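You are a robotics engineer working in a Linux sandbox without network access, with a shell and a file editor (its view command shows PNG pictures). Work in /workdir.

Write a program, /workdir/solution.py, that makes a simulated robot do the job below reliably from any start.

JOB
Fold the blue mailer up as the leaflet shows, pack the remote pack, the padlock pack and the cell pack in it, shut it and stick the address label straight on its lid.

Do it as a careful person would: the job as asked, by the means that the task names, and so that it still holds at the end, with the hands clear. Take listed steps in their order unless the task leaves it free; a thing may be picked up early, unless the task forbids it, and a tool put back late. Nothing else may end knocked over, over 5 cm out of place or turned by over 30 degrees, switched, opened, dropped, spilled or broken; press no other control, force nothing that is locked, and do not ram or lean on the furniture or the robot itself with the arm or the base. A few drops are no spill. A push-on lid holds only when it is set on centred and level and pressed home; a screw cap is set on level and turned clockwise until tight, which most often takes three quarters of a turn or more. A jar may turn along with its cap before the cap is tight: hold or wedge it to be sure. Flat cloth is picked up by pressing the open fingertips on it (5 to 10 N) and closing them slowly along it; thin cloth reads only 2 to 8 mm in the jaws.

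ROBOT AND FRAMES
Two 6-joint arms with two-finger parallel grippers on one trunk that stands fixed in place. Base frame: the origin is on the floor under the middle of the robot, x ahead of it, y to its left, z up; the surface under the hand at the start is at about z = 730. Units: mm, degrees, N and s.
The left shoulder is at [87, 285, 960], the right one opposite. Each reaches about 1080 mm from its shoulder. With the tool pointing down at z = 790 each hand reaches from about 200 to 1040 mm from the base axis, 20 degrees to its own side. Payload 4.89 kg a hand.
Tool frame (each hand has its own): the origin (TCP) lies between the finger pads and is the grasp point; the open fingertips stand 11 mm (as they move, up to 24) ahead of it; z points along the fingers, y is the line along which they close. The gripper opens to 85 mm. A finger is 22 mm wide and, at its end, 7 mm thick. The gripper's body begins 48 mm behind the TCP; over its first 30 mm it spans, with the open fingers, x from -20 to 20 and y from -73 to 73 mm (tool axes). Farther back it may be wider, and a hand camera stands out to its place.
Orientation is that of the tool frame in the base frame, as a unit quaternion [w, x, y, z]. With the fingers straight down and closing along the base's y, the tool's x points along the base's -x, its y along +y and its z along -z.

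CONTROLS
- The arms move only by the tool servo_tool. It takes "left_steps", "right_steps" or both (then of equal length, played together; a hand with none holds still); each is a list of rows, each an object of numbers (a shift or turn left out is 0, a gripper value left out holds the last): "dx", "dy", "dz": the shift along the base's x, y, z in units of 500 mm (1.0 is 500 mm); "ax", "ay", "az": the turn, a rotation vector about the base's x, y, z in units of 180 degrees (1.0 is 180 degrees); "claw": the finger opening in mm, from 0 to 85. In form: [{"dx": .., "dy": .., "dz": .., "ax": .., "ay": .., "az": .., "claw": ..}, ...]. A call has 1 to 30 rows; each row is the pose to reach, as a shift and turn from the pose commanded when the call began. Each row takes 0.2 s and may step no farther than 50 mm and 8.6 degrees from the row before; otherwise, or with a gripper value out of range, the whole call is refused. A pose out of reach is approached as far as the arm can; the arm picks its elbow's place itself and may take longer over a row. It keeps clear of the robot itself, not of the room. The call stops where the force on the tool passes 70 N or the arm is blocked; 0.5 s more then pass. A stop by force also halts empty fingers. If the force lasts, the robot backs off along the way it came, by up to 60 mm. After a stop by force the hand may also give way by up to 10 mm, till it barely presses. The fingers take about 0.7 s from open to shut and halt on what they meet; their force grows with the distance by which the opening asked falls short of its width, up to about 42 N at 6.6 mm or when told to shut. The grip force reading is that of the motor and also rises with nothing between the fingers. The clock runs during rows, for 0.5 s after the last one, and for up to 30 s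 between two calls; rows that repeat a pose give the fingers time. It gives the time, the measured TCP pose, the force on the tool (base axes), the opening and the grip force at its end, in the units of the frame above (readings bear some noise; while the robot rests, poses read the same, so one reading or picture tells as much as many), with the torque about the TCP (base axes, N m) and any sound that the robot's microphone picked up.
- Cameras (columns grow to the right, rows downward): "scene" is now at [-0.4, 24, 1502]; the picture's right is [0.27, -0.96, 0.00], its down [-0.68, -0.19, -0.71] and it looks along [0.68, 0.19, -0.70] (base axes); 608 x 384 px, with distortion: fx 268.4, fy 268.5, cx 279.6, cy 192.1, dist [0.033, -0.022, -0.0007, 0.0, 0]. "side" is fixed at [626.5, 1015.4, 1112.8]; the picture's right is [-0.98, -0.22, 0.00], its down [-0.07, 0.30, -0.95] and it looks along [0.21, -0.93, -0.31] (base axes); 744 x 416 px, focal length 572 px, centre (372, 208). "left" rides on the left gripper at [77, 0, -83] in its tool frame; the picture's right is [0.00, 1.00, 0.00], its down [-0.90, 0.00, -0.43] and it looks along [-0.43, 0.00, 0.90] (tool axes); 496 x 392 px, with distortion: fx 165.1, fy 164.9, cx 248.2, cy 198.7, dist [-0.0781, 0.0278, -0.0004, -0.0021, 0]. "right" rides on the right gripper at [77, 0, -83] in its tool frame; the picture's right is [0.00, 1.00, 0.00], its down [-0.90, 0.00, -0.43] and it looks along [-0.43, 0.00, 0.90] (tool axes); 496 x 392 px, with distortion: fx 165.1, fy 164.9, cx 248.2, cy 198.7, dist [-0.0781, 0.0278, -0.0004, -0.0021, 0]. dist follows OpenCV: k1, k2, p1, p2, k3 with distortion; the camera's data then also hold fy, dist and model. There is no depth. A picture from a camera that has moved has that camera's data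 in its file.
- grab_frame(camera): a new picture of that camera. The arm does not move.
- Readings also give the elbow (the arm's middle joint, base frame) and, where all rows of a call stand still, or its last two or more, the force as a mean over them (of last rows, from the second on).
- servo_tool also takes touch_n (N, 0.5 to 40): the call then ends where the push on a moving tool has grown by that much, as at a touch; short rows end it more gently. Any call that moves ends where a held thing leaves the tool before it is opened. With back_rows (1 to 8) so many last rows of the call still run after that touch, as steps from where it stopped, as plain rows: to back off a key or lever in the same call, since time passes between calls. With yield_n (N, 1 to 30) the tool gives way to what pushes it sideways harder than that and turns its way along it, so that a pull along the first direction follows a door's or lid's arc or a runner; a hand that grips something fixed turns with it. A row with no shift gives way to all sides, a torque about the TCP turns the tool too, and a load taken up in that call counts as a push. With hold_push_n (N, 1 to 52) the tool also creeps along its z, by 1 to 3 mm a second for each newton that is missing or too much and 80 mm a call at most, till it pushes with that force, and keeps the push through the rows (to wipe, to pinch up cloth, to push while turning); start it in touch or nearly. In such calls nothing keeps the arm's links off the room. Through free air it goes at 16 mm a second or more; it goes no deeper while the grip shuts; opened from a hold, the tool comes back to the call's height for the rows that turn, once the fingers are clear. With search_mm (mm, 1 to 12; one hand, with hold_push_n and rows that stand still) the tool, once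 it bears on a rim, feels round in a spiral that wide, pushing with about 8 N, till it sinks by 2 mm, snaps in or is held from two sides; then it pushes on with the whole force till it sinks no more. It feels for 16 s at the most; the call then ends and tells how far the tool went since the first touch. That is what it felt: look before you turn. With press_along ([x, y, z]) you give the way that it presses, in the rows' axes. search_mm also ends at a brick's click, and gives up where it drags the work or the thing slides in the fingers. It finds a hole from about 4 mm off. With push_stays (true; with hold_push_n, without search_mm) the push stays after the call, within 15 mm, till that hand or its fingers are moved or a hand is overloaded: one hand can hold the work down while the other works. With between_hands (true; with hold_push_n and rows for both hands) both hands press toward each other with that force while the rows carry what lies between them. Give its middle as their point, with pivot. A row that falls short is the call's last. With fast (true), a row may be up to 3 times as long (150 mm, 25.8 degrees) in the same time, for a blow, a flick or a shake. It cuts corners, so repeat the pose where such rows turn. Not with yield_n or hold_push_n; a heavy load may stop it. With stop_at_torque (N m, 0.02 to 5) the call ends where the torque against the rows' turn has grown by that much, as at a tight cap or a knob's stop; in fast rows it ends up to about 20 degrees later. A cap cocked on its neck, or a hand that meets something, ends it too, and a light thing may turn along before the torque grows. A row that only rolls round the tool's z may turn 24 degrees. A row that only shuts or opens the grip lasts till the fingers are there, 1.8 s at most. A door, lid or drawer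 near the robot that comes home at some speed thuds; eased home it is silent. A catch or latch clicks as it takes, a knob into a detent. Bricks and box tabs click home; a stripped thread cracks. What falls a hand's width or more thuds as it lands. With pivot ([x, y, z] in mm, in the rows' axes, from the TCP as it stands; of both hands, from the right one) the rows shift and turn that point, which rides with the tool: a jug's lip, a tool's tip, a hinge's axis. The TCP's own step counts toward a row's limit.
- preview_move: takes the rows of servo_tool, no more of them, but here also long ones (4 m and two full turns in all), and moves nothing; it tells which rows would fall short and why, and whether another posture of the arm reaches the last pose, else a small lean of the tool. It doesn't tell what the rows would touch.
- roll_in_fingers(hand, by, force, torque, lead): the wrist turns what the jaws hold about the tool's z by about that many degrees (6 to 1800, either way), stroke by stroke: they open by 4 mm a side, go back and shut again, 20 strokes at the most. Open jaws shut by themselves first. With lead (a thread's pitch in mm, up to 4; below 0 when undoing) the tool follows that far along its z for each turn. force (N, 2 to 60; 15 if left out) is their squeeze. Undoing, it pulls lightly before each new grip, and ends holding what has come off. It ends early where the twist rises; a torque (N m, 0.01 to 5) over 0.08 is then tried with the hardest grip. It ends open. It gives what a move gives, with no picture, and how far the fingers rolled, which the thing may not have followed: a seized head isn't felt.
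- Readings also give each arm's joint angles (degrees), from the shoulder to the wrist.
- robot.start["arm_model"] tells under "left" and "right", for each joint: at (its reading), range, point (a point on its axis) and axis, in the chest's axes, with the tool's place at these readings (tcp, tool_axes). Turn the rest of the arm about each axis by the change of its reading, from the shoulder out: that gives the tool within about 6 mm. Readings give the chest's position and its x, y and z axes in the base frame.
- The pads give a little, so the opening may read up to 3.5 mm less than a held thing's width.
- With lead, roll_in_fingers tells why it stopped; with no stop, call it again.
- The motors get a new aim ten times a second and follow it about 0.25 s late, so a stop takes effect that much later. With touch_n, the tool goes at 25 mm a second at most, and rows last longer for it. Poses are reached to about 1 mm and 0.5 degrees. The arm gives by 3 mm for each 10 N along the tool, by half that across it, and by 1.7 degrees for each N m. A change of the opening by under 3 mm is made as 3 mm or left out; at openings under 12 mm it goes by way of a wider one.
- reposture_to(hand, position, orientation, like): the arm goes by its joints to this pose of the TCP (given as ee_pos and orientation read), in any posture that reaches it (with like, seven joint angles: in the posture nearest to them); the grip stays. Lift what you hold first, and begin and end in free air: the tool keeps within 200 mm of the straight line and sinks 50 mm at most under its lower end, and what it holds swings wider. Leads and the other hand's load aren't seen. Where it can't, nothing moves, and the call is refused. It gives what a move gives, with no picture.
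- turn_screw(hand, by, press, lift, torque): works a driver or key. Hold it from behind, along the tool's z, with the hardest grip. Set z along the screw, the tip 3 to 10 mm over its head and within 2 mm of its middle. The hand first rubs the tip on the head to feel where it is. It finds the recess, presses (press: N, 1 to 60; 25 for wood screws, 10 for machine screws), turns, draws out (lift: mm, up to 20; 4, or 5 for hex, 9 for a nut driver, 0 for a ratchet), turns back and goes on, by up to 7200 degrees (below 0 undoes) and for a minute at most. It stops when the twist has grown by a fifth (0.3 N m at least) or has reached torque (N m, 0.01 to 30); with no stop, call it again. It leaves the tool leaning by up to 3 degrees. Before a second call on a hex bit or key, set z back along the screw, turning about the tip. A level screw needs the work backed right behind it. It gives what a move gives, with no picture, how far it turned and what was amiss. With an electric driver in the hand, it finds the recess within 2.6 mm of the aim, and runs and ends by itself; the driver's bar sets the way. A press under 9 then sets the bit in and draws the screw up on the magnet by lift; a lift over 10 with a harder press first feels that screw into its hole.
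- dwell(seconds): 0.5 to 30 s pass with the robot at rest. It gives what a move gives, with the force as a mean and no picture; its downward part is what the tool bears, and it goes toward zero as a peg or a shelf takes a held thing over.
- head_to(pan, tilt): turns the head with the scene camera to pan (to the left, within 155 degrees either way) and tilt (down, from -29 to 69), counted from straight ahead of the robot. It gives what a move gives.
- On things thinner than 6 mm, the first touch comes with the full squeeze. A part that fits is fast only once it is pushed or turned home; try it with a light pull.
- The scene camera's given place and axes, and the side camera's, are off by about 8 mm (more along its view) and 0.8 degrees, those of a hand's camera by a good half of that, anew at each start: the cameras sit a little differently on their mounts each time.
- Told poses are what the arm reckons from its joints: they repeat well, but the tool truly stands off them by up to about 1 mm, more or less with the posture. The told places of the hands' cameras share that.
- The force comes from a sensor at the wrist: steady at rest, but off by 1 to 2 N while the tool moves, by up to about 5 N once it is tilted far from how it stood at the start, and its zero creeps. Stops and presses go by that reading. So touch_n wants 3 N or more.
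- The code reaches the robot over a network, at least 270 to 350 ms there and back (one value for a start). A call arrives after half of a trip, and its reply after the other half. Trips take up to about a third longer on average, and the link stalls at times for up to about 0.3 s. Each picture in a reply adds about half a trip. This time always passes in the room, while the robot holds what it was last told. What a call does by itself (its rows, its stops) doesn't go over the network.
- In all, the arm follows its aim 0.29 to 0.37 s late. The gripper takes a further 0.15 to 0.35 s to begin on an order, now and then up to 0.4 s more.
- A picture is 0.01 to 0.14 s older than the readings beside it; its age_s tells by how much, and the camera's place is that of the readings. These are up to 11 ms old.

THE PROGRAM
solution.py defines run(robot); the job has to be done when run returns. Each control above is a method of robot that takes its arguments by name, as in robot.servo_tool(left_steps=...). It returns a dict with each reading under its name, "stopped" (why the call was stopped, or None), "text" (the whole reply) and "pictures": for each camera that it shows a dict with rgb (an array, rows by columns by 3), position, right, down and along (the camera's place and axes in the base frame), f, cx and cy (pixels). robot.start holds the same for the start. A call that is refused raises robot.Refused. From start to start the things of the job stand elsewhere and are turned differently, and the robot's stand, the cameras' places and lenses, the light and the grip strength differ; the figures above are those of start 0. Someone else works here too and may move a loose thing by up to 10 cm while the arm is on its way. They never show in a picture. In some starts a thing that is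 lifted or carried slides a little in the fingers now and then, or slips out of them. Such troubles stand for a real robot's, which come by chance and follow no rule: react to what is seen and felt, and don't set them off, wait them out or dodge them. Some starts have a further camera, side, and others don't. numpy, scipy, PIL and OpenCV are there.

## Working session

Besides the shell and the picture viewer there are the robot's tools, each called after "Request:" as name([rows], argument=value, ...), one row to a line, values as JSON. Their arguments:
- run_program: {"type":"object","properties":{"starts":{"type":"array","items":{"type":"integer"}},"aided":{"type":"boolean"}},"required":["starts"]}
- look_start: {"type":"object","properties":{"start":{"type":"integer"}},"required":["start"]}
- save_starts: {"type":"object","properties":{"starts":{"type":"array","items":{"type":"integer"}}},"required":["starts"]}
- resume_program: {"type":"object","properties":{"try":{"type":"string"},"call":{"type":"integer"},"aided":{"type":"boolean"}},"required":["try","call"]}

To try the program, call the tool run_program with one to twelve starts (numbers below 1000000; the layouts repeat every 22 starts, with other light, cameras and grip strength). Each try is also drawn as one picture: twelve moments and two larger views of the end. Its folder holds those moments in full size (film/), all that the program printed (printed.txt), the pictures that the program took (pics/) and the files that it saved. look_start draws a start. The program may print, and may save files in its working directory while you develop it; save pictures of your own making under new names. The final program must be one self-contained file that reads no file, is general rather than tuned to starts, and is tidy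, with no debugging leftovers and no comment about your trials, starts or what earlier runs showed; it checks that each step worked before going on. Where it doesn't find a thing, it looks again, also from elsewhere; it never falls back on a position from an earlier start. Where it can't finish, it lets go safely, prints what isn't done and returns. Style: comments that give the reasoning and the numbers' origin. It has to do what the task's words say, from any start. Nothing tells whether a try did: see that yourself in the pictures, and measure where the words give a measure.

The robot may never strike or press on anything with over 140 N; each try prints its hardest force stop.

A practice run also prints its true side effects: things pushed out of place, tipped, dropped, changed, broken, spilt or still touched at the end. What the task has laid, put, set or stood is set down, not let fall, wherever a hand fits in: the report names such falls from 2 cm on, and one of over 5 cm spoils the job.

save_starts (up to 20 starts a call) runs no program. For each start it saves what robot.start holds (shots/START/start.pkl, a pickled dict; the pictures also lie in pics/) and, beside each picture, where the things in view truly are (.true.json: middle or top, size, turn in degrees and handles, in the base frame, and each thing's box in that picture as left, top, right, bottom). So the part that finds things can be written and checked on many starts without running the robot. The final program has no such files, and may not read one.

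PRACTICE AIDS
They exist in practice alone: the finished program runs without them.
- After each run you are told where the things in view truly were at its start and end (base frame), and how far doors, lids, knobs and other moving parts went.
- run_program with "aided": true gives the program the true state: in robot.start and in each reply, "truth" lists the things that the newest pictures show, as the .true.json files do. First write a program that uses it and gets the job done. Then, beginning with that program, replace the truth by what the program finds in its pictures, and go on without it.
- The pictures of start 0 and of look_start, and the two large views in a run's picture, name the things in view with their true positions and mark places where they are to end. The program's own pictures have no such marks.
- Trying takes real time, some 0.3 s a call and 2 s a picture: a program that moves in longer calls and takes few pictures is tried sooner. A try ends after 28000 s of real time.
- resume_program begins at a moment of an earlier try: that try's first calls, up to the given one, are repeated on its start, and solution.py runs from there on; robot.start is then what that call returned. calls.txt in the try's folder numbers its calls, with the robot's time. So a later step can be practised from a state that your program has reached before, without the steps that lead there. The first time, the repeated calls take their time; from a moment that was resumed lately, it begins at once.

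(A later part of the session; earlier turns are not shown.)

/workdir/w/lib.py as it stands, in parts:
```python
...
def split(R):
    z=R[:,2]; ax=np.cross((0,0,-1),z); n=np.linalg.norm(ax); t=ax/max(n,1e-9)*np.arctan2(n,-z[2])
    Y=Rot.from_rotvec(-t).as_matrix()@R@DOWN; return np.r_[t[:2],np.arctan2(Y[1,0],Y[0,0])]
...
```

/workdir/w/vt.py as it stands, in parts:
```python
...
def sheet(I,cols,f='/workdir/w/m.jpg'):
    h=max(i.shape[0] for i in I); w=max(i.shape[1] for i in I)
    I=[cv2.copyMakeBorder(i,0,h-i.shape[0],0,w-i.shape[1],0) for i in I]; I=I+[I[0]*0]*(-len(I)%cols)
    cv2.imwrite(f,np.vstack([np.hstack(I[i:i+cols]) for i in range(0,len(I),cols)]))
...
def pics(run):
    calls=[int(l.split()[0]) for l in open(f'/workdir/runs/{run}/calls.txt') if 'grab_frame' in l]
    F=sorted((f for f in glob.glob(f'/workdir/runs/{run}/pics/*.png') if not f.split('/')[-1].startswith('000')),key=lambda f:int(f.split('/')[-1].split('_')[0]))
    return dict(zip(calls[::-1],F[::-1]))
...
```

```bash
cd /workdir && cat > w/sheet.py <<'E'
import glob,sys,cv2,numpy as np
tiles=[]
for d in sorted(glob.glob('runs/%s_start*'%sys.argv[1])):
    f=sorted(glob.glob(d+'/pics/*.png'))[-1]
    im=cv2.imread(f); h,w=im.shape[:2]
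    im=cv2.resize(im[20:300,70:w-70],(400,315),interpolation=cv2.INTER_CUBIC)
    cv2.putText(im,d[-3:],(5,22),0,0.7,(0,255,255),2); tiles.append(im)
while len(tiles)%4: tiles.append(tiles[0]*0)
cv2.imwrite('w/sheet.png',np.vstack([np.hstack(tiles[i:i+4]) for i in range(0,len(tiles),4)]))
E
python3 w/sheet.py 075; cmp solution.py runs/075_start160/solution.py && echo same; cat runs/075_start158/printed.txt runs/075_start163/printed.txt runs/075_start167/printed.txt; grep -n -i -B3 -A12 "click" solution.py | head -120
```

```text
same
Could not clear the work place: something slipped out of the right hand.
The label lies 4 mm from the middle of the lid, turned by 1 degrees.
The mailer is folded, packed, shut and labelled.
Could not clear the work place: the fingers came down on something beside the remote pack.
The label lies 3 mm from the middle of the lid, turned by 3 degrees.
The mailer is folded, packed, shut and labelled.
Could not clear the work place: the fingers came down on something beside the remote pack.
The label lies 3 mm from the middle of the lid, turned by 0 degrees.
The mailer is folded, packed, shut and labelled.
611-    """The two hands, moved through absolute poses."""
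612-
613-    def __init__(self, robot):
614:        self.robot, self.reply, self.clicks = robot, robot.start, 0
615-        self.aim = {hand: (*self.measured(hand), float(np.clip(self.width(hand), 0, 85))) for hand in NAME}
616-        self.mounts = {'left': np.zeros(6), 'right': np.zeros(6), 'scene': np.zeros(6)}
617-
618-    def measured(self, hand):
619-        w, x, y, z = self.reply[NAME[hand] + '_orientation']
620-        return vec(*self.reply[NAME[hand] + '_ee_pos']), Rotation.from_quat([x, y, z, w]).as_matrix()
621-
622-    def width(self, hand):
623-        return self.reply[NAME[hand] + '_grip_width']
624-
625-    def force(self, hand):
626-        return vec(*self.reply[NAME[hand] + '_contact_force'])
--
631-
632-    def note(self, reply):
633-        self.reply = reply
634:        self.clicks += 'click' in reply['text']
635-
636-    def resync(self, hands):
637-        for hand in hands:
638-            self.aim[hand] = (*self.measured(hand), self.aim[hand][2])
639-
640-    def move(self, hand, way, other=None, step=45, turn=8, wait=0, loaded=False, **options):
641-        """Lead a hand through a pose or a list of poses, and the other hand with it if given. A row lasts
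642-        0.2 s and goes at most `step` mm and `turn` degrees; the last pose is held for `wait` more rows.
643-        Returns whether an asked-for touch ended the move."""
644-        ways = {h: [w] if isinstance(w, tuple) else list(w) for h, w in ((hand, way), (-hand, other)) if w}
645-        rows = {h: [self.aim[h]] for h in ways}
646-        for k in range(max(map(len, ways.values()))):
--
926-    def __init__(self, scene):
927-        self.scene, self.arms = scene, scene.arms
928-        self.held = None        # the mailer's state when the holding hand took it
929:        self.done = set()       # the sides whose tabs have clicked, and the flaps that stay bent
930-
931-    def holding(self, hand, **lifted):
932-        return Frame({**self.held, **lifted}, hand)
933-
934-    def expect(self, crease, low, high):
935-        if not low <= self.scene.box[crease] <= high:
936-            what = crease if isinstance(crease, str) else f'{NAME[crease[1]]} {crease[0]}'
937-            raise Trouble(f'the {what} panel stands at {self.scene.box[crease]:.0f} degrees')
938-
939-    def check_grip(self, hand, thickness):
940-        if not -2.5 < self.arms.width(hand) - thickness < 4:
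941-            raise Trouble(f'the {NAME[hand]} hand does not hold the mailer')
--
1166-        self.scene.box.update({('outer', side): 90, ('strip', side): 88, ('inner', side): 92})
1167-
1168-    def press_side(self, side, depths):
1169:        """Press on the strip, which drives the tab into its slot, till it clicks. The wall's top is at 66 mm
1170-        and the arm gives 0.3 mm per newton, so 60 mm is a light press and 51 mm is one of 28 N."""
1171:        arms, frame, clicks = self.arms, self.scene.frame(side), self.arms.clicks
1172-        arms.move(side, [beside(frame, (88, z), 0) for z in (90, 72)], wait=3)
1173-        for z in depths:
1174-            arms.move(side, beside(frame, (88, z), 0), step=4, wait=1)
1175:            if arms.clicks > clicks:
1176-                break
1177-        arms.move(side, beside(frame, (88, 90), 0))
1178-
1179-    def fold_right(self):
1180-        arms, scene, outer = self.arms, self.scene, ('outer', RIGHT)
1181-        scene.box.setdefault(outer, 0)
1182-        scene.look(RIGHT, 'front', 'back', outer)
1183-        self.take_front()
1184-        if scene.box[outer] < 20:
1185-            scene.look(RIGHT, 'back')
1186-            self.fold_ear(RIGHT, FRONT)
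1187-            self.fold_ear(RIGHT, BACK)
--
1198-            self.check_grip(LEFT, BOARD)
1199-            scene.look(RIGHT, 'back', outer)
1200-            self.expect(outer, 20, 60)
1201:        clicks = arms.clicks
1202-        if scene.box[outer] < 75:
1203-            self.right_back()
1204-            self.raise_and_roll(RIGHT)
1205:        self.latch(RIGHT, clicks)
1206-        self.right_back()
1207-        self.turn_front(93)
1208-        self.turn_front(90)
1209-        self.press_side(RIGHT, (SEATED,))
1210-        self.leave_front()
1211-        scene.box.update(front=89.5, back=89.5)
1212-        scene.look(RIGHT, outer)
1213-        self.expect(outer, 75, 110)
1214-        scene.box[outer] = 90
1215-
1216:    def latch(self, side, clicks):
1217:        """Press on the rolled wall till its tab clicks, unless it has since `clicks` were counted."""
1218:        if self.arms.clicks == clicks and side not in self.done:
1219-            self.press_side(side, (60, 57, 54, 51))
1220:            if self.arms.clicks == clicks:
1221-                self.sprung_back(side)
1222:                raise Trouble(f'the {NAME[side]} wall did not click home')
1223-        self.done.add(side)
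1224-
1225-    def fold_left(self):
1226-        arms, scene, outer = self.arms, self.scene, ('outer', LEFT)
1227-        scene.box.setdefault(outer, 0)
1228-        scene.look(LEFT, outer)
1229-        self.take_wall()
1230:        clicks = arms.clicks
1231-        if scene.box[outer] < 20:
1232-            scene.look(LEFT)
1233-            self.fold_ear(LEFT, BACK)
1234-            self.fold_ear(LEFT, FRONT)
1235-            scene.look(LEFT)
1236-
1237-            def rolled(angle):      # about the right wall's foot
1238-                return wall_grip(self.holding(RIGHT, z=HALF_V * sind(angle), roll=angle))
1239:            clicks = arms.clicks
1240-            self.lift_side(LEFT, [rolled(0), rolled(5), rolled(10)], [rolled(5), rolled(0)])
1241-            self.roll_side(LEFT)
1242-        elif scene.box[outer] < 75:
1243-            scene.look(LEFT)
```

View /workdir/w/sheet.png

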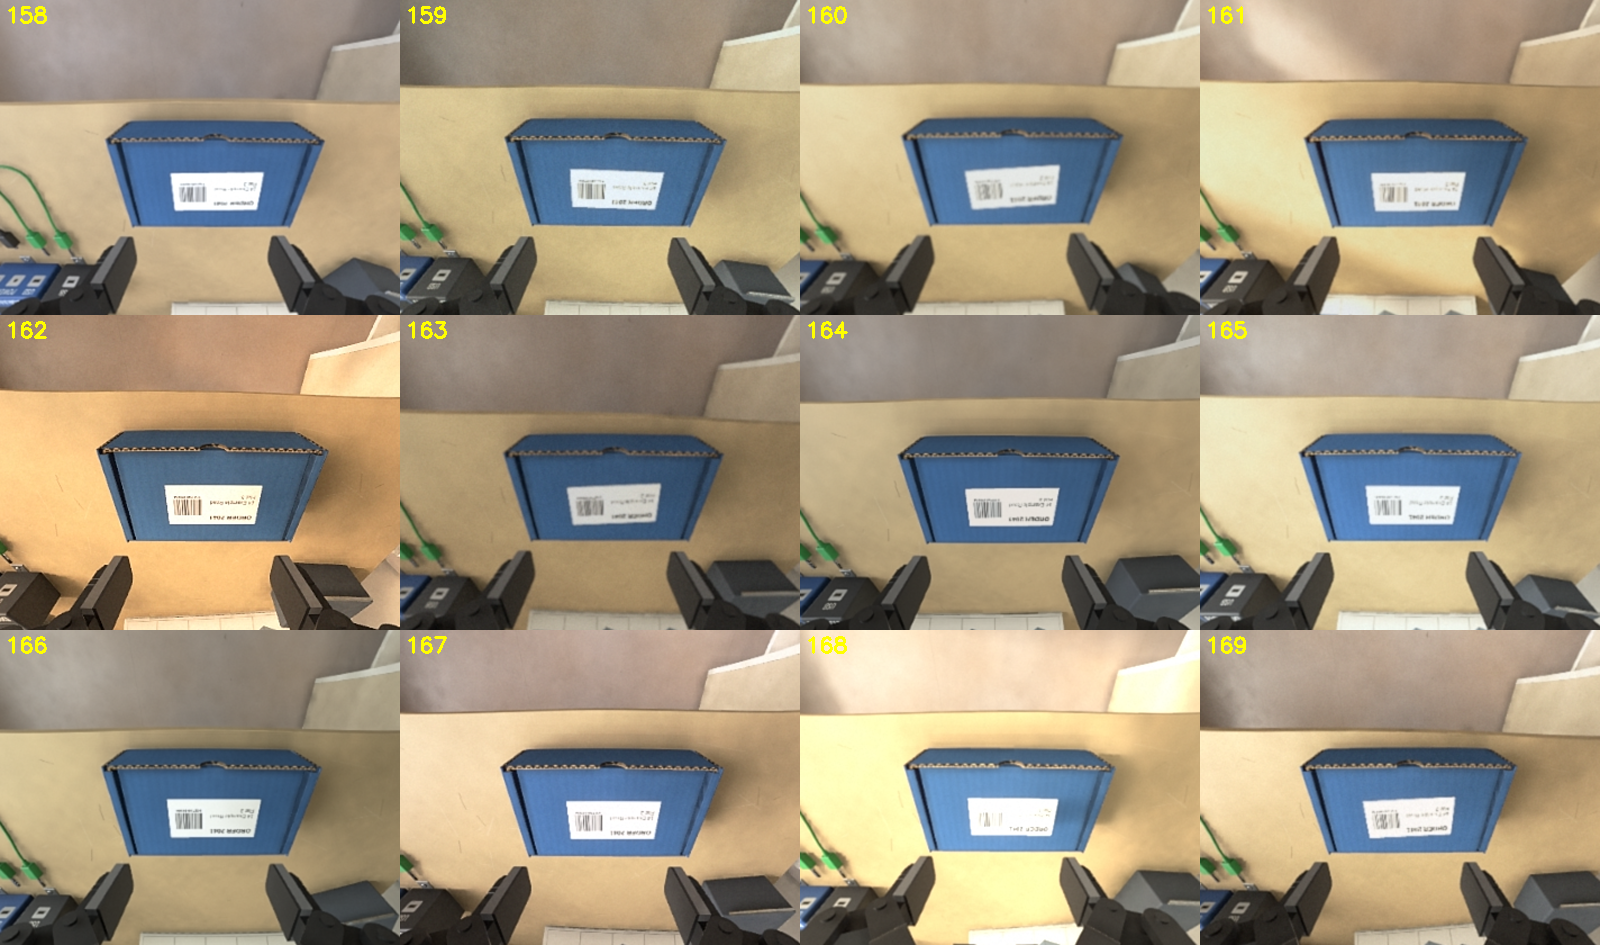

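```bash
cd /workdir; grep -n "^class \|^def " solution.py | tail -25; cat p/7*
```

```text
610:class Arms:
707:def standby(frame, rise=0):
713:def in_front(frame, rise=0):
718:class Scene:
849:def front_grip(frame, angle, opening=0, r=PINCH):
855:def wall_grip(frame, opening=0, z=32, v=90.1):
860:def beside(frame, place, lean, opening=0, y=0):
865:def under_side(frame, angle, r=112):
870:def round_hook(frame, angle, r=45, lean=50, opening=85):
876:def on_inner(bend):
882:def astride(frame, bend, z):
889:def behind_back(frame, angle, r, v, slope=None):
899:def pressing(state, side, z):
905:def fork(frame, u, z, opening):
909:def lid_point(lid, short, out=BOARD / 2):
914:def one_finger(frame, place, tilt, opening, which):
919:def on_lid(frame, lid, tilt, opening=60, lift=0):
923:class Folding:
1394:def overhead(pose):
1401:class Grasp:
1432:class Packing:
1774:class Sloping:
1784:class Labelling:
1915:def plan(scene, folding, packing, labelling):
1928:def run(robot):


# ---------------------------------------------------------------- labelling

DEPTH = 10      # how far the label's near edge goes in between the fingers
CORNER = 36     # how far left of its middle they hold it: it peels only from an end, and a finger is 22 mm wide
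PITCH = 35      # their slope while they hold it; any flatter and their links would meet the lid
TOP = WALL + BOARD      # the shut lid's upper face


class Sloping:
    """The label in the hand, in a sloping plane through this point; its state counts within that plane."""

    def __init__(self, R, p):
        self.R, self.p = R, p

    def faces(self, state):
        return [(face, self.R @ R, self.p + self.R @ (p - (0, 0, TABLE))) for face, R, p in LABEL.faces(state)]


class Labelling:
    """The leaflet's step 8: the label goes in the middle of the lid, its long side across."""

    def __init__(self, scene):
        self.scene, self.arms = scene, scene.arms
        self.begun = False

    @staticmethod
    def grip(frame, u, z, opening=0):
        return frame.tip((u, CORNER, z), ry(PITCH - 90) @ ACROSS, opening)

    def find(self):
        """The label's state on its feeder, from a search of the table and a close look."""
        scene = self.scene
        for place in ((780, 450, 260), (720, 540, 280), (800, 330, 300)):
            view = scene.view_from(LEFT, ROOM.tip(place, ry(-15) @ DOWN, 85))
            state, sure = scene.table.find(LABEL, 'white', [view], FEEDER)
            for _ in range(3 * (sure > .4)):
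                view = scene.view_from(LEFT, Frame(state).tip((-30, 0, 64), ry(-20) @ DOWN, 85))
                before, (state, sure) = state, scene.table.locate(LABEL, 'white', [view], state, 100)
                if sure < .5:
                    break
                if apart(state, before) < 20:
                    return state
        raise Trouble('the address label was not found')

    def take(self):
        """Pinch a corner of the edge that overhangs the feeder, and peel the label off upward."""
        arms, frame, u = self.arms, Frame(self.find()), DEPTH - LABEL.size[0] / 2
        arms.move(LEFT, [self.grip(frame, *p, 30) for p in ((-70, 54), (-55, 16), (-40, 4))])
        arms.move(LEFT, self.grip(frame, u, .5, 30), step=10, wait=3)
        unloaded = arms.force(LEFT)[2]
        arms.move(LEFT, self.grip(frame, u, .5), wait=5)
        arms.move(LEFT, self.grip(frame, u, 9), step=4, wait=3, loaded=True)
        if arms.force(LEFT)[2] < unloaded - 5:      # half of the feeder's weight is about 11 N
            arms.move(LEFT, self.grip(frame, u, .5), step=3, wait=1)
            raise Trouble('the label clings to its feeder')
        arms.move(LEFT, self.grip(frame, u, 54), step=6, loaded=True)

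    def hold_over(self, frame, u, z):
        """Hold the label over the lid and measure with the right camera how it sits in the fingers. Returns the
        function that gives the hand's poses, corrected for that."""
        scene, slope = self.scene, frame.R @ ry(PITCH)

        def middle(u, z):
            return frame.p + frame.R @ (u, 0, z) + slope[:, 0] * (LABEL.size[0] / 2 - DEPTH)
        self.arms.move(LEFT, [self.grip(frame, u, z + 30), self.grip(frame, u, z)], step=20, wait=1, loaded=True)
        shape = Sloping(slope, middle(u, z))
        for place in ((55, -10, TOP + 90), (40, 15, TOP + 80)):
            view = scene.view_from(RIGHT, scene.frame(RIGHT).tip(place, rx(-20) @ ACROSS, 85))
            shade = shade_of('white', view, scene.table)
            shade = cv2.morphologyEx(shade, cv2.MORPH_CLOSE, disc(7))       # fills in the print
            seat, share = max((fit(shape, dict(x=0, y=y, yaw=yaw), [view], [shade], dict(x=10, y=15, yaw=15),
                                   reaches=(12, 8, 5, 3, 2, 2), dim=0) for y in (0, -12, 12) for yaw in (0, -15, 15)),
                              key=lambda t: t[1])
            if share > .45:
                break
        else:
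            raise Trouble('the label does not show in the left hand')
        undo = slope @ rz(-seat['yaw']) @ slope.T

        def corrected(u, z, opening=0):
            p, R, _ = self.grip(frame, u, z, opening)
            return middle(u, z) + undo @ (p - middle(u, z) - slope @ (seat['x'], seat['y'], 0)), undo @ R, opening
        return corrected

    def on_lid(self):
        """How the label lies on the lid (u, v, turn), or None if it isn't there."""
        scene = self.scene
        view = scene.look(RIGHT, station=in_front)
        frame = scene.frame()
        state, sure = scene.table.locate(LABEL, 'white', [view], {**frame.state(0, 0), 'z': TOP}, 40)
        return (*frame.local(placed(state)[1])[:2], wrap(state['yaw'] - scene.box['yaw'], 180)) if sure > .5 else None

    def transfer(self, push):
        """Set the label's far edge on the lid, pin it there with the right hand, and draw the left hand off it;
        it clings to the open fingers. They shut again at once, in case it has come along."""
        arms, frame, free = self.arms, self.scene.frame(), LABEL.size[0] - DEPTH
        arms.move(RIGHT, standby(self.scene.frame(RIGHT)))
        # The fingers' ends when the far edge touches; the lid's middle is 2 mm behind the bottom's.
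        u, z = 2 + LABEL.size[0] / 2 - free * cosd(PITCH), TOP + free * sind(PITCH)
        grip = self.hold_over(frame, u, z + 15)

        def pin(v, z):      # nearly in line with the left fingers, so that their pull doesn't turn the label
            return frame.tip((18, CORNER + v, TOP + z), rx(25) @ ry(10) @ rz(90) @ DOWN, 0, (-11, 0, 0))
        arms.move(RIGHT, pin(-90, 70))
        arms.move(LEFT, grip(u, z + 15), wait=1, loaded=True)
        arms.move(LEFT, grip(u, z), step=5, wait=1, loaded=True)
        # Going lower swings the label down about its far edge, and leaves room for the lower finger to open.
        u, z = u - 3, TOP + 12
        arms.move(LEFT, grip(u, z), step=3, wait=1)
        arms.move(RIGHT, [pin(-10, 25), pin(-10, 6)], wait=2)
        arms.move(RIGHT, pin(-10, 6), wait=5, hold_push_n=push, push_stays=True)
        arms.move(LEFT, grip(u, z, 13), wait=4)
        arms.move(LEFT, [grip(u - back, z, 13) for back in (8, 16, 40)], step=4)
        arms.move(LEFT, grip(u - 40, z), wait=3)
        arms.move(LEFT, [grip(u - 46, z + 50), (*standby(frame)[:2], 0)])
        arms.lift_off(RIGHT, pin(-10, 40))

    def lay(self):
        self.arms.move(LEFT, REST[LEFT])
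        if self.begun and self.on_lid():
            return
        self.take()
        self.begun = True
        self.scene.look(RIGHT, station=in_front)
        for push in (8, 12, 12):    # the label clings with about as much as a 4 N pin holds
            self.transfer(push)
            if self.on_lid():
                return
        raise Trouble('the label does not lie on the lid')

    def press(self):
        """Dab the label down in its middle and toward its corners, with a press that the lid bears."""
        arms, lying = self.arms, self.on_lid()
        if not lying:
            raise Trouble('the label does not lie on the lid')
        frame = Frame(self.scene.frame().state(*lying))
        for u, v in ((0, 0), (10, -32), (-10, -32), (-10, 32), (10, 32)):
            def dab(z):
                return frame.tip((u, v, TOP + z), ry(-5) @ rx(10) @ DOWN, 0)
            arms.move(RIGHT, dab(20), wait=3)
            arms.move(RIGHT, dab(5), step=8)
            arms.move(RIGHT, dab(5), wait=6, hold_push_n=7)
            arms.lift_off(RIGHT, dab(20))
        u, v, turn = self.on_lid() or lying
        print(f'The label lies {np.hypot(u - 2, v):.0f} mm from the middle of the lid, turned by {turn:.0f} degrees.')
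```

```bash
cd /workdir && for r in 047 054 060 064 070 075; do echo -n "$r: "; for d in runs/${r}_start*; do t=$(grep -o "turned by -\?[0-9]*" $d/printed.txt | awk '{print $3}'); echo -n "${d: -3}:$t "; done; echo; done; cat w/v5.py; for s in 160 163 169 165; do ls runs/075_start$s/pics/*.png | tail -7 | xargs -n1 basename | tr '\n' ' '; echo; done
```

```text
047: 100:-0 101:-0 102:-1 103:1 104: 105:-1 106:2 107:-2 108: 109:1 110:-2 111:-1 
054: 112:1 113:-1 114:0 115:-2 116:0 117:-0 118:-2 119:0 120: 121:1 126:-1 130:1 
060: 122:0 123:0 124:2 125:0 127:1 128: 129: 131:-0 132:1 133:2 134:-1 135:0 
064: 136:-0 137:-0 138:1 139:-0 140:-1 141:-1 142:-2 143:-1 148: 150: 151:0 152:2 
070: 144:-1 145:1 146:-0 147:1 149:1 153:-0 154:2 155:-0 156: 157:-1 170:0 172: 
075: 158:1 159:-2 160:4 161:1 162:0 163:3 164:1 165:-0 166:-0 167:0 168:-0 169:3 
exec(open('/workdir/w/vt.py').read())
I=[]
for a in sys.argv[1:]:
    r,n=a.split(':'); 
    f=pics(r)[int(n)] if n.isdigit() else sorted(glob.glob(f'/workdir/runs/{r}/film/*'))[int(n[1:])]
    im=cv2.imread(f); im=cv2.resize(im,None,fx=480/im.shape[0],fy=480/im.shape[0],interpolation=cv2.INTER_CUBIC); cv2.putText(im,a,(5,20),0,.6,(0,255,0),2); I.append(im)
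sheet(I,2 if len(I)<=4 else 3)
447_left.png 449_left.png 457_right.png 461_right.png 475_right.png 477_right.png 499_right.png 
541_left.png 543_left.png 550_right.png 554_right.png 568_right.png 570_right.png 593_right.png 
473_left.png 475_left.png 482_right.png 486_right.png 500_right.png 502_right.png 525_right.png 
426_left.png 428_left.png 436_right.png 440_right.png 454_right.png 456_right.png 479_right.png 
```

```bash
cd /workdir && cat > w/sheet2.py <<'E'
import glob,sys,cv2,numpy as np
rows=[]
for s in sys.argv[2:]:
    fs=sorted(glob.glob('runs/%s_start%s/pics/*.png'%(sys.argv[1],s)))[-6:]
    row=[]
    for f in [fs[0],fs[2],fs[3],fs[5]]:
        im=cv2.imread(f); h,w=im.shape[:2]
        im=cv2.resize(im[20:300,70:w-70],(400,315),interpolation=cv2.INTER_CUBIC)
        cv2.putText(im,s+' '+f.split('/')[-1],(5,22),0,0.6,(0,255,255),2); row.append(im)
    rows.append(np.hstack(row))
cv2.imwrite('w/sheet.png',np.vstack(rows))
E
python3 w/sheet2.py 075 160 163 169 165
```

```text
(no output)
```

View /workdir/w/sheet.png

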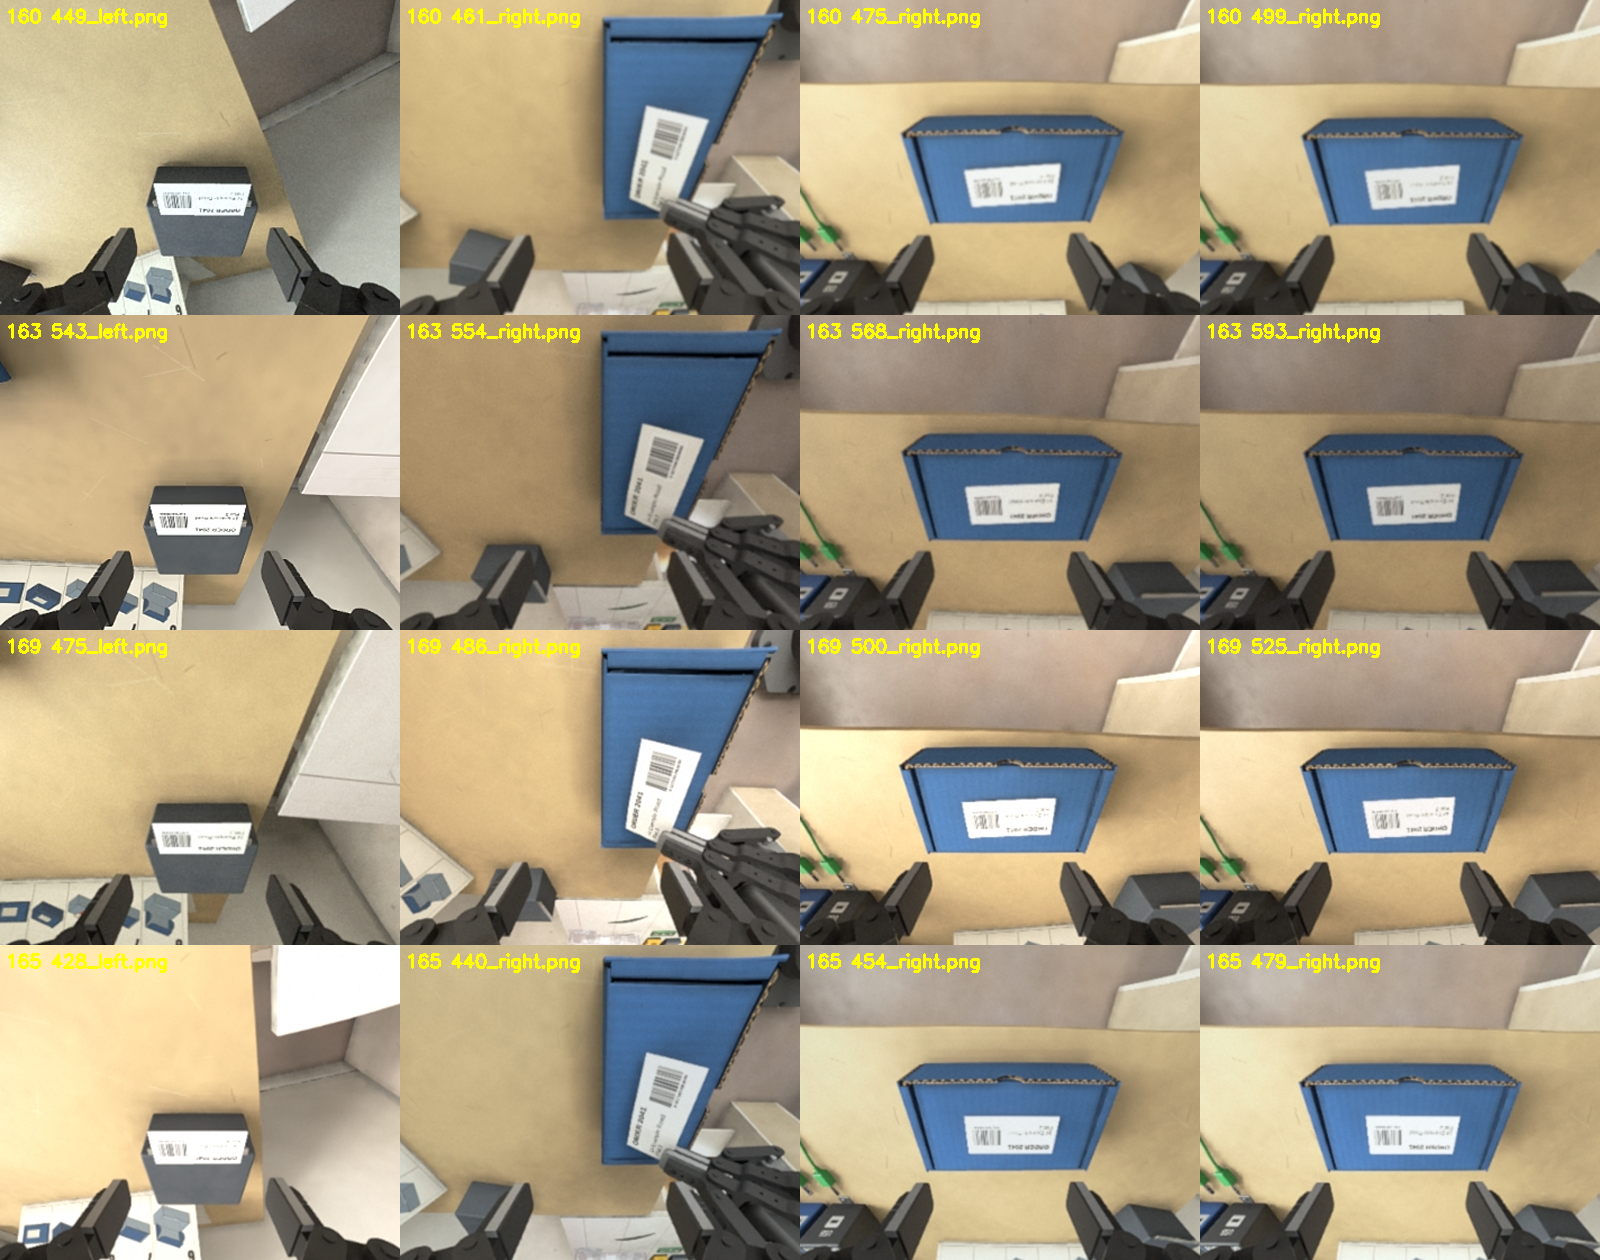

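```bash
cd /workdir && cat w/t20.py; echo ----; cat w/vt.py; echo ----; cat w/build; echo ---; cat w/dev*.py 2>/dev/null | head -120; ls w | tr '\n' ' '
```

```text
exec(open('/workdir/w/rp.py').read())
run=sys.argv[1]; sc=replay(run); sc.arms.reaches=lambda *a:True; pk=Packing(sc,None); pk.choose_home(); print(fs(sc.home),sc.table.edge,sc.arms.mounts)
sc.box={**sc.home,'front':90,'back':89.5,'lid':-22,'tuck':75}
for s in NAME: sc.box.update({('outer',s):90,('strip',s):88,('inner',s):92,('front ear',s):90,('back ear',s):90,('wing',s):90})
sc.packs={}
save_state(sc,f'/workdir/w/s{run[-3:]}.pk',({'held':dict(sc.box),'done':{RIGHT,LEFT,'tuck',('wing',LEFT),('wing',RIGHT)}},{},{}))
----
import sys,json,glob,time; import numpy as np,cv2
np.set_printoptions(precision=2,suppress=True,linewidth=200)
for f in sorted(glob.glob('/workdir/p/[0-9]*.py')): exec(open(f).read())
def pic(f):
    c=json.load(open(f.replace('.png','.json'))); c['rgb']=cv2.imread(f)[:,:,::-1].copy(); return c
def truth(n):
    T={}
    for f in glob.glob(f'/workdir/shots/{n%22}/pics/*.true.json'):
        d=json.load(open(f)); d=d if isinstance(d,list) else d['things']
        for t in d: T[t['name']]=t
    return T
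def overlay(view,things,k=2):
    im=cv2.resize(np.uint8(view.rgb)[:,:,::-1],None,fx=k,fy=k,interpolation=cv2.INTER_CUBIC)
    for shape,state in things:
        i,xy,n=view.silhouette(shape.faces(state))
        for p in xy: cv2.circle(im,(int((p[0]+.5)*k),int((p[1]+.5)*k)),1,(0,0,255),-1)
    return im
def sheet(I,cols,f='/workdir/w/m.jpg'):
    h=max(i.shape[0] for i in I); w=max(i.shape[1] for i in I)
    I=[cv2.copyMakeBorder(i,0,h-i.shape[0],0,w-i.shape[1],0) for i in I]; I=I+[I[0]*0]*(-len(I)%cols)
    cv2.imwrite(f,np.vstack([np.hstack(I[i:i+cols]) for i in range(0,len(I),cols)]))
fs=lambda s:' '.join(f'{k if isinstance(k,str) else k[0]+"LR"[k[1]<0]}={v:.1f}' for k,v in s.items())
import pickle
def survey(n):
    V,T=pickle.load(open(f'/workdir/runs/030_start{n}/views.pk','rb')); M={'left':np.zeros(6),'right':np.zeros(6)}
    return [(t,View(c,p,M[c])) for t,c,p in V],T,M
SV=(3,7,10,11,14,17,19,21)

def crop(v,shape,st,k=4,r=45):
    c=v.project(placed(st)[1]+(0,0,8)); im=overlay(v,[(shape,st)],k); return cv2.getRectSubPix(im,(2*r*k,int(1.5*r*k)),tuple(map(float,(c+.5)*k)))

def pics(run):
    calls=[int(l.split()[0]) for l in open(f'/workdir/runs/{run}/calls.txt') if 'grab_frame' in l]
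    F=sorted((f for f in glob.glob(f'/workdir/runs/{run}/pics/*.png') if not f.split('/')[-1].startswith('000')),key=lambda f:int(f.split('/')[-1].split('_')[0]))
    return dict(zip(calls[::-1],F[::-1]))
def looks(run):
    P=pics(run); out={}
    for f in sorted(glob.glob(f'/workdir/runs/{run}/look*.pk')):
        n=int(re.findall(r'(\d+)\.pk',f)[0]); state,cam,mount,loose,tr=pickle.load(open(f,'rb')); out[n]=(View(cam,pic(P[n]),mount),state,loose,tr)
    return out
def boxcrop(v,st,k=3,w=210,h=170,things=None):
    xy=v.project(v.rim_points(MAILER.faces(st))); c=(xy.min(0)+xy.max(0))/2
    return cv2.getRectSubPix(overlay(v,things if things is not None else [(MAILER,st)],k),(w*k,h*k),tuple(map(float,(c+.5)*k)))
def table_of(run):
    D,n,T,A=pickle.load(open(f'/workdir/runs/{run}/state1.pk','rb')); t=D[0]['table']; tb=Table.__new__(Table); tb.__dict__.update(t); tb.frame=Frame(t['frame']); return tb
def sees(run):
    P=pics(run); out={}
    for f in sorted(glob.glob(f'/workdir/runs/{run}/see*.pk')):
        n=int(re.findall(r'(\d+)\.pk',f)[0]); name,state,cam,mount,radius,tr=pickle.load(open(f,'rb')); out[n]=(name,View(cam,pic(P[n]),mount),state,radius,tr)
    return out
----
#!/bin/bash
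# w/build -> final ; w/build dev "CHEAT=1;UPTO=99;RESUME=None" -> with logging
cd /workdir; cat p/[0-9]*.py > solution.py
if [ "$1" = dev ]; then cat w/dev.py >> solution.py; echo "CHEAT=0;UPTO=99;RESUME=None" >> solution.py; echo "$2" >> solution.py; fi
python -m pyflakes solution.py 2>/dev/null | head; python -c "import ast;ast.parse(open('solution.py').read())"
---


# ======== DEV ONLY
import sys as _sys, os as _os, pickle as _pk, traceback as _tb
FINE=()
_SH={'left':'L','right':'R','front':'f','back':'b','ear':'E','wall':'','outer':'O','inner':'I','top':'T','lid':'lid','wing':'W','flap':''}
def _log(s): open('log.txt','a').write(s.replace('-0,','0,').replace('-0)','0)')+'\n')
def _V(v): return '('+','.join(f'{x:.0f}' for x in v)+')'
def _key(n):
    w=n.split()[2:]; s={'left':LEFT,'right':RIGHT}.get(w[0])
    if s is None: return w[0]
    w=' '.join(w[1:]); return ({'outer wall':'outer','inner wall':'inner','wall top':'strip','lid wing':'wing'}.get(w,w),s)
def _ks(k): return k if isinstance(k,str) else 'LR'[k[1]<0]+''.join(x[0] for x in k[0].split())
class _Spy:
    def __init__(s,robot):
        s.r=robot; s.start=robot.start; s.Refused=robot.Refused; s.n=0; s.T={}; s.A={}; s.upd(robot.start); s.old={}; s.job=None; s.last=robot.start
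    def upd(s,r):
        if 'truth' in r: s.fresh={_key(t['name']) for t in r['truth'] if 'now' in t and t['name'].startswith('blue')}
        for t in r.get('truth',[]):
            if 'now' in t:
                if t['name'].startswith('blue'): s.A[_key(t['name'])]=t['now']
            else: s.T[t['name']]=t
    def box(s):
        m=s.T.get('blue mailer')
        return m and dict(x=m['centre'][0],y=m['centre'][1],yaw=wrap(m['yaw']+90))
    def where(s):
        f=_sys._getframe(2); out=[]
        while f:
            if type(f.f_locals.get('self')).__name__ in('Scene','Folding','Packing','Labelling'): out.append(f'{f.f_code.co_name}{f.f_lineno-f.f_code.co_firstlineno}')
            f=f.f_back
        return out[0] if out else ''
    def __getattr__(s,name):
        def call(**kw):
            r=getattr(s.r,name)(**kw); s.n+=1; s.upd(r)
            if name=='grab_frame': s.pic=s.n
            if name in('grab_frame','preview_move'): return r
            s.last=r; b=s.job and (s.job[0].box); F=Frame(dict(x=b['x'],y=b['y'],yaw=b['yaw'])) if b else ROOM; o=f'#{s.n} {s.where()}'
            for h in NAME:
                w,x,y,z=r[NAME[h]+'_orientation']; W=r[NAME[h]+'_grip_width']; f=vec(*r[NAME[h]+'_contact_force'])
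                tip=vec(*r[NAME[h]+'_ee_pos'])+Rotation.from_quat([x,y,z,w]).as_matrix()[:,2]*tip_ahead(np.clip(W,0,85))
                if NAME[h]+'_steps' in kw: o+=f" {'LR'[h<0]}{_V(F.local(tip))}w{W:.0f}"
                if np.linalg.norm(f)>4.5: o+=f" F{'LR'[h<0]}{_V(f@F.R)}"
            if r.get('stopped'): o+=' STOP:'+re.sub(r'stopped |; the commanded.*|\(\w+ hand\)','',r['stopped'])[:70]
            for l in r['text'].split('\n'):
                if any(k in l for k in('sound','heard','short','click','reach')): o+=' |'+l[:150]
            now={_ks(k):v for k,v in s.A.items()}; m=s.T.get('blue mailer')
            if m:
                now['M']=np.r_[F.local(vec(*m['centre'])),wrap(m['yaw']+90-bearing(F.R[:,0])),m['tilt']]
                for n,k in(('remote pack','rem'),('padlock pack','pad'),('cell pack','cell'),('address label','lab')):
                    t=s.T.get(n)
                    if t: now[k]=np.r_[t['centre'],t['yaw'],t['tilt']]
                if np.max(np.abs(v-s.old.get(k,0*v)))>=(.3 if k in FINE else 2):
                    s.old[k]=v
                    if k in('rem','pad','cell','lab'): v=np.r_[F.local(v[:3]),wrap(v[3]+90-bearing(F.R[:,0]),180),v[4]]
                    o+=f' {k}={v:.{int(k in FINE)}f}' if np.isscalar(v) else f' {k}{_V(v)}'
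            if hasattr(type(s.r),'report'): o+=s.r.report()
            _log(o); return r
        return call
_measure=Scene.measure
def _spy_measure(state,view,shade,loose):
    got,share=_measure(state,view,shade,loose); b=SPY.box()
    if getattr(SPY,'seen',0)!=SPY.pic: _pk.dump((state,view.camera,view.mount.copy(),loose,b and {**b,**SPY.A}),open(f'look{SPY.pic:03d}.pk','wb'))
    o=f'  look#{SPY.pic}{"b"*(getattr(SPY,"seen",0)==SPY.pic)} {share:.2f}'; SPY.seen=SPY.pic
    if b:
        o+=f" err({got['x']-b['x']:.1f},{got['y']-b['y']:.1f},{got['yaw']-b['yaw']:.1f})"+''.join(f' {_ks(k)}={got[k]:.0f}/{SPY.A.get(k,-999):.0f}'+'?'*(k not in SPY.fresh) for k in loose)
        if CHEAT and (share<.4 or apart(got,b)>6): got={**got,**b}; share=.9; o+=' CHEAT'
    else: o+=f" ({got['x']:.1f},{got['y']:.1f},{got['yaw']:.1f})"+''.join(f' {_ks(k)}={got[k]:.0f}' for k in loose)
    _log(o); return got,share
Scene.measure=staticmethod(_spy_measure)
_locate=Table.locate
def _spy_locate(self,block,colour,views,state,radius):
    got,sure=_locate(self,block,colour,views,state,radius)
    if _sys._getframe(1).f_code.co_name!='find' or type(_sys._getframe(1).f_locals['self']).__name__!='Table':
        n='address label' if block is LABEL else next(k for k,v in PACKS.items() if v[0] is block); t=SPY.T.get(n); o=f'  see#{SPY.pic} {n[:3]} {sure:.2f}'
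        if t:
            b=dict(x=t['centre'][0],y=t['centre'][1],yaw=wrap(t['yaw']+90,180)); e=(got['x']-b['x'],got['y']-b['y'],wrap(got['yaw']-b['yaw'],180)); o+=' err(%.1f,%.1f,%.1f)'%e
            _pk.dump((n,state,views[0].camera,views[0].mount.copy(),radius,b),open(f'see{SPY.pic:03d}.pk','wb'))
            if CHEAT and (sure<.5 or np.abs(e).max()>5): got={**got,**b}; sure=1; o+=' CHEAT'
        _log(o)
    return got,sure
Table.locate=_spy_locate
_plan=plan
def plan(*job):
    if RESUME:
        D,SPY.n,SPY.T,SPY.A=_pk.load(open(RESUME[0],'rb'))
        job[0].arms.mounts.update(D.pop()); aim=D.pop(); job[0].arms.aim=aim
        for o,d in zip(job,D):
            if 'table' in d and d['table']: t=Table.__new__(Table); t.__dict__.update(d['table']); t.frame=Frame(t.frame); d['table']=t
            o.__dict__.update(d)
    SPY.job=job; out=[]
    if globals().get('CUSTOM'):
        SPY.n=globals().get('CALL',SPY.n); SPY.upd(SPY.start); job[0].arms.resync(NAME)
        def custom():
            try: CUSTOM(*job)
            except Exception as e: _log('EXC '+repr(e)+' @ '+' < '.join(f'{f.name}:{f.lineno}' for f in _tb.extract_tb(e.__traceback__)[:0:-1][:4]))
            job[0].let_go=lambda:None
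        return [('custom',custom)]
    for k,(what,step) in enumerate(_plan(*job)):
        def logged(k=k,what=what,step=step):
            D=[{a:b for a,b in o.__dict__.items() if a not in('scene','arms','folding')} for o in job]
            if D[0]['table']: t=D[0]['table']; D[0]['table']={**t.__dict__,'frame':dict(x=t.frame.p[0],y=t.frame.p[1],yaw=t.yaw)}
            try: _os.path.exists(f'state{k}.pk') or _pk.dump((D+[job[0].arms.aim,job[0].arms.mounts],SPY.n,SPY.T,SPY.A),open(f'state{k}.pk','wb'))
            except Exception as e: _log(f'no state: {e}')
            _log(f"== {k} {what} after call {SPY.n} t={SPY.last['time_s']:.0f}")
            try: step()
            except Exception as e: _log('EXC '+repr(e)+' @ '+' < '.join(f'{f.name}:{f.lineno}' for f in _tb.extract_tb(e.__traceback__)[:0:-1][:4])); raise
        if (not RESUME or k>=RESUME[1]) and k<=UPTO: out.append((what,logged))
    return out
_run=run
def run(robot):
    global SPY
    SPY=_Spy(robot); _run(SPY); _log(f"== end call {SPY.n} t={SPY.last['time_s']:.0f}")
__pycache__ blank.npy build ch.py ch2.py ch3.py dev.py ed.py final_v1.py final_v2.py final_v3.py final_v4.py final_v5.py final_v6.py fl lab.py last lay.png lay.py leaf.png lg lib.py lib0.py m.jpg m.png mont.py ortho.py parts.py rp.py s1.pk s104.pk s120.pk s120b.pk s148.pk s156.pk s172.pk s1b.pk s2.pk s3.pk s4.pk sheet.png sheet.py sheet2.py sides.png sim.py summ.py survey.py sv t1.py t10.py t11.py t12.py t13.py t14.py t15.py t16.py t17.py t18.py t19.py t2.py t20.py t21.py t22.py t3.py t4.py t5.py t6.py t7.py t7b.py t8.py t9.py tp.py ts.py v1.py v2.py v3.py v4.py v5.py v6.py v7.py v8.py v9.py vt.py x.py xl.py 
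```

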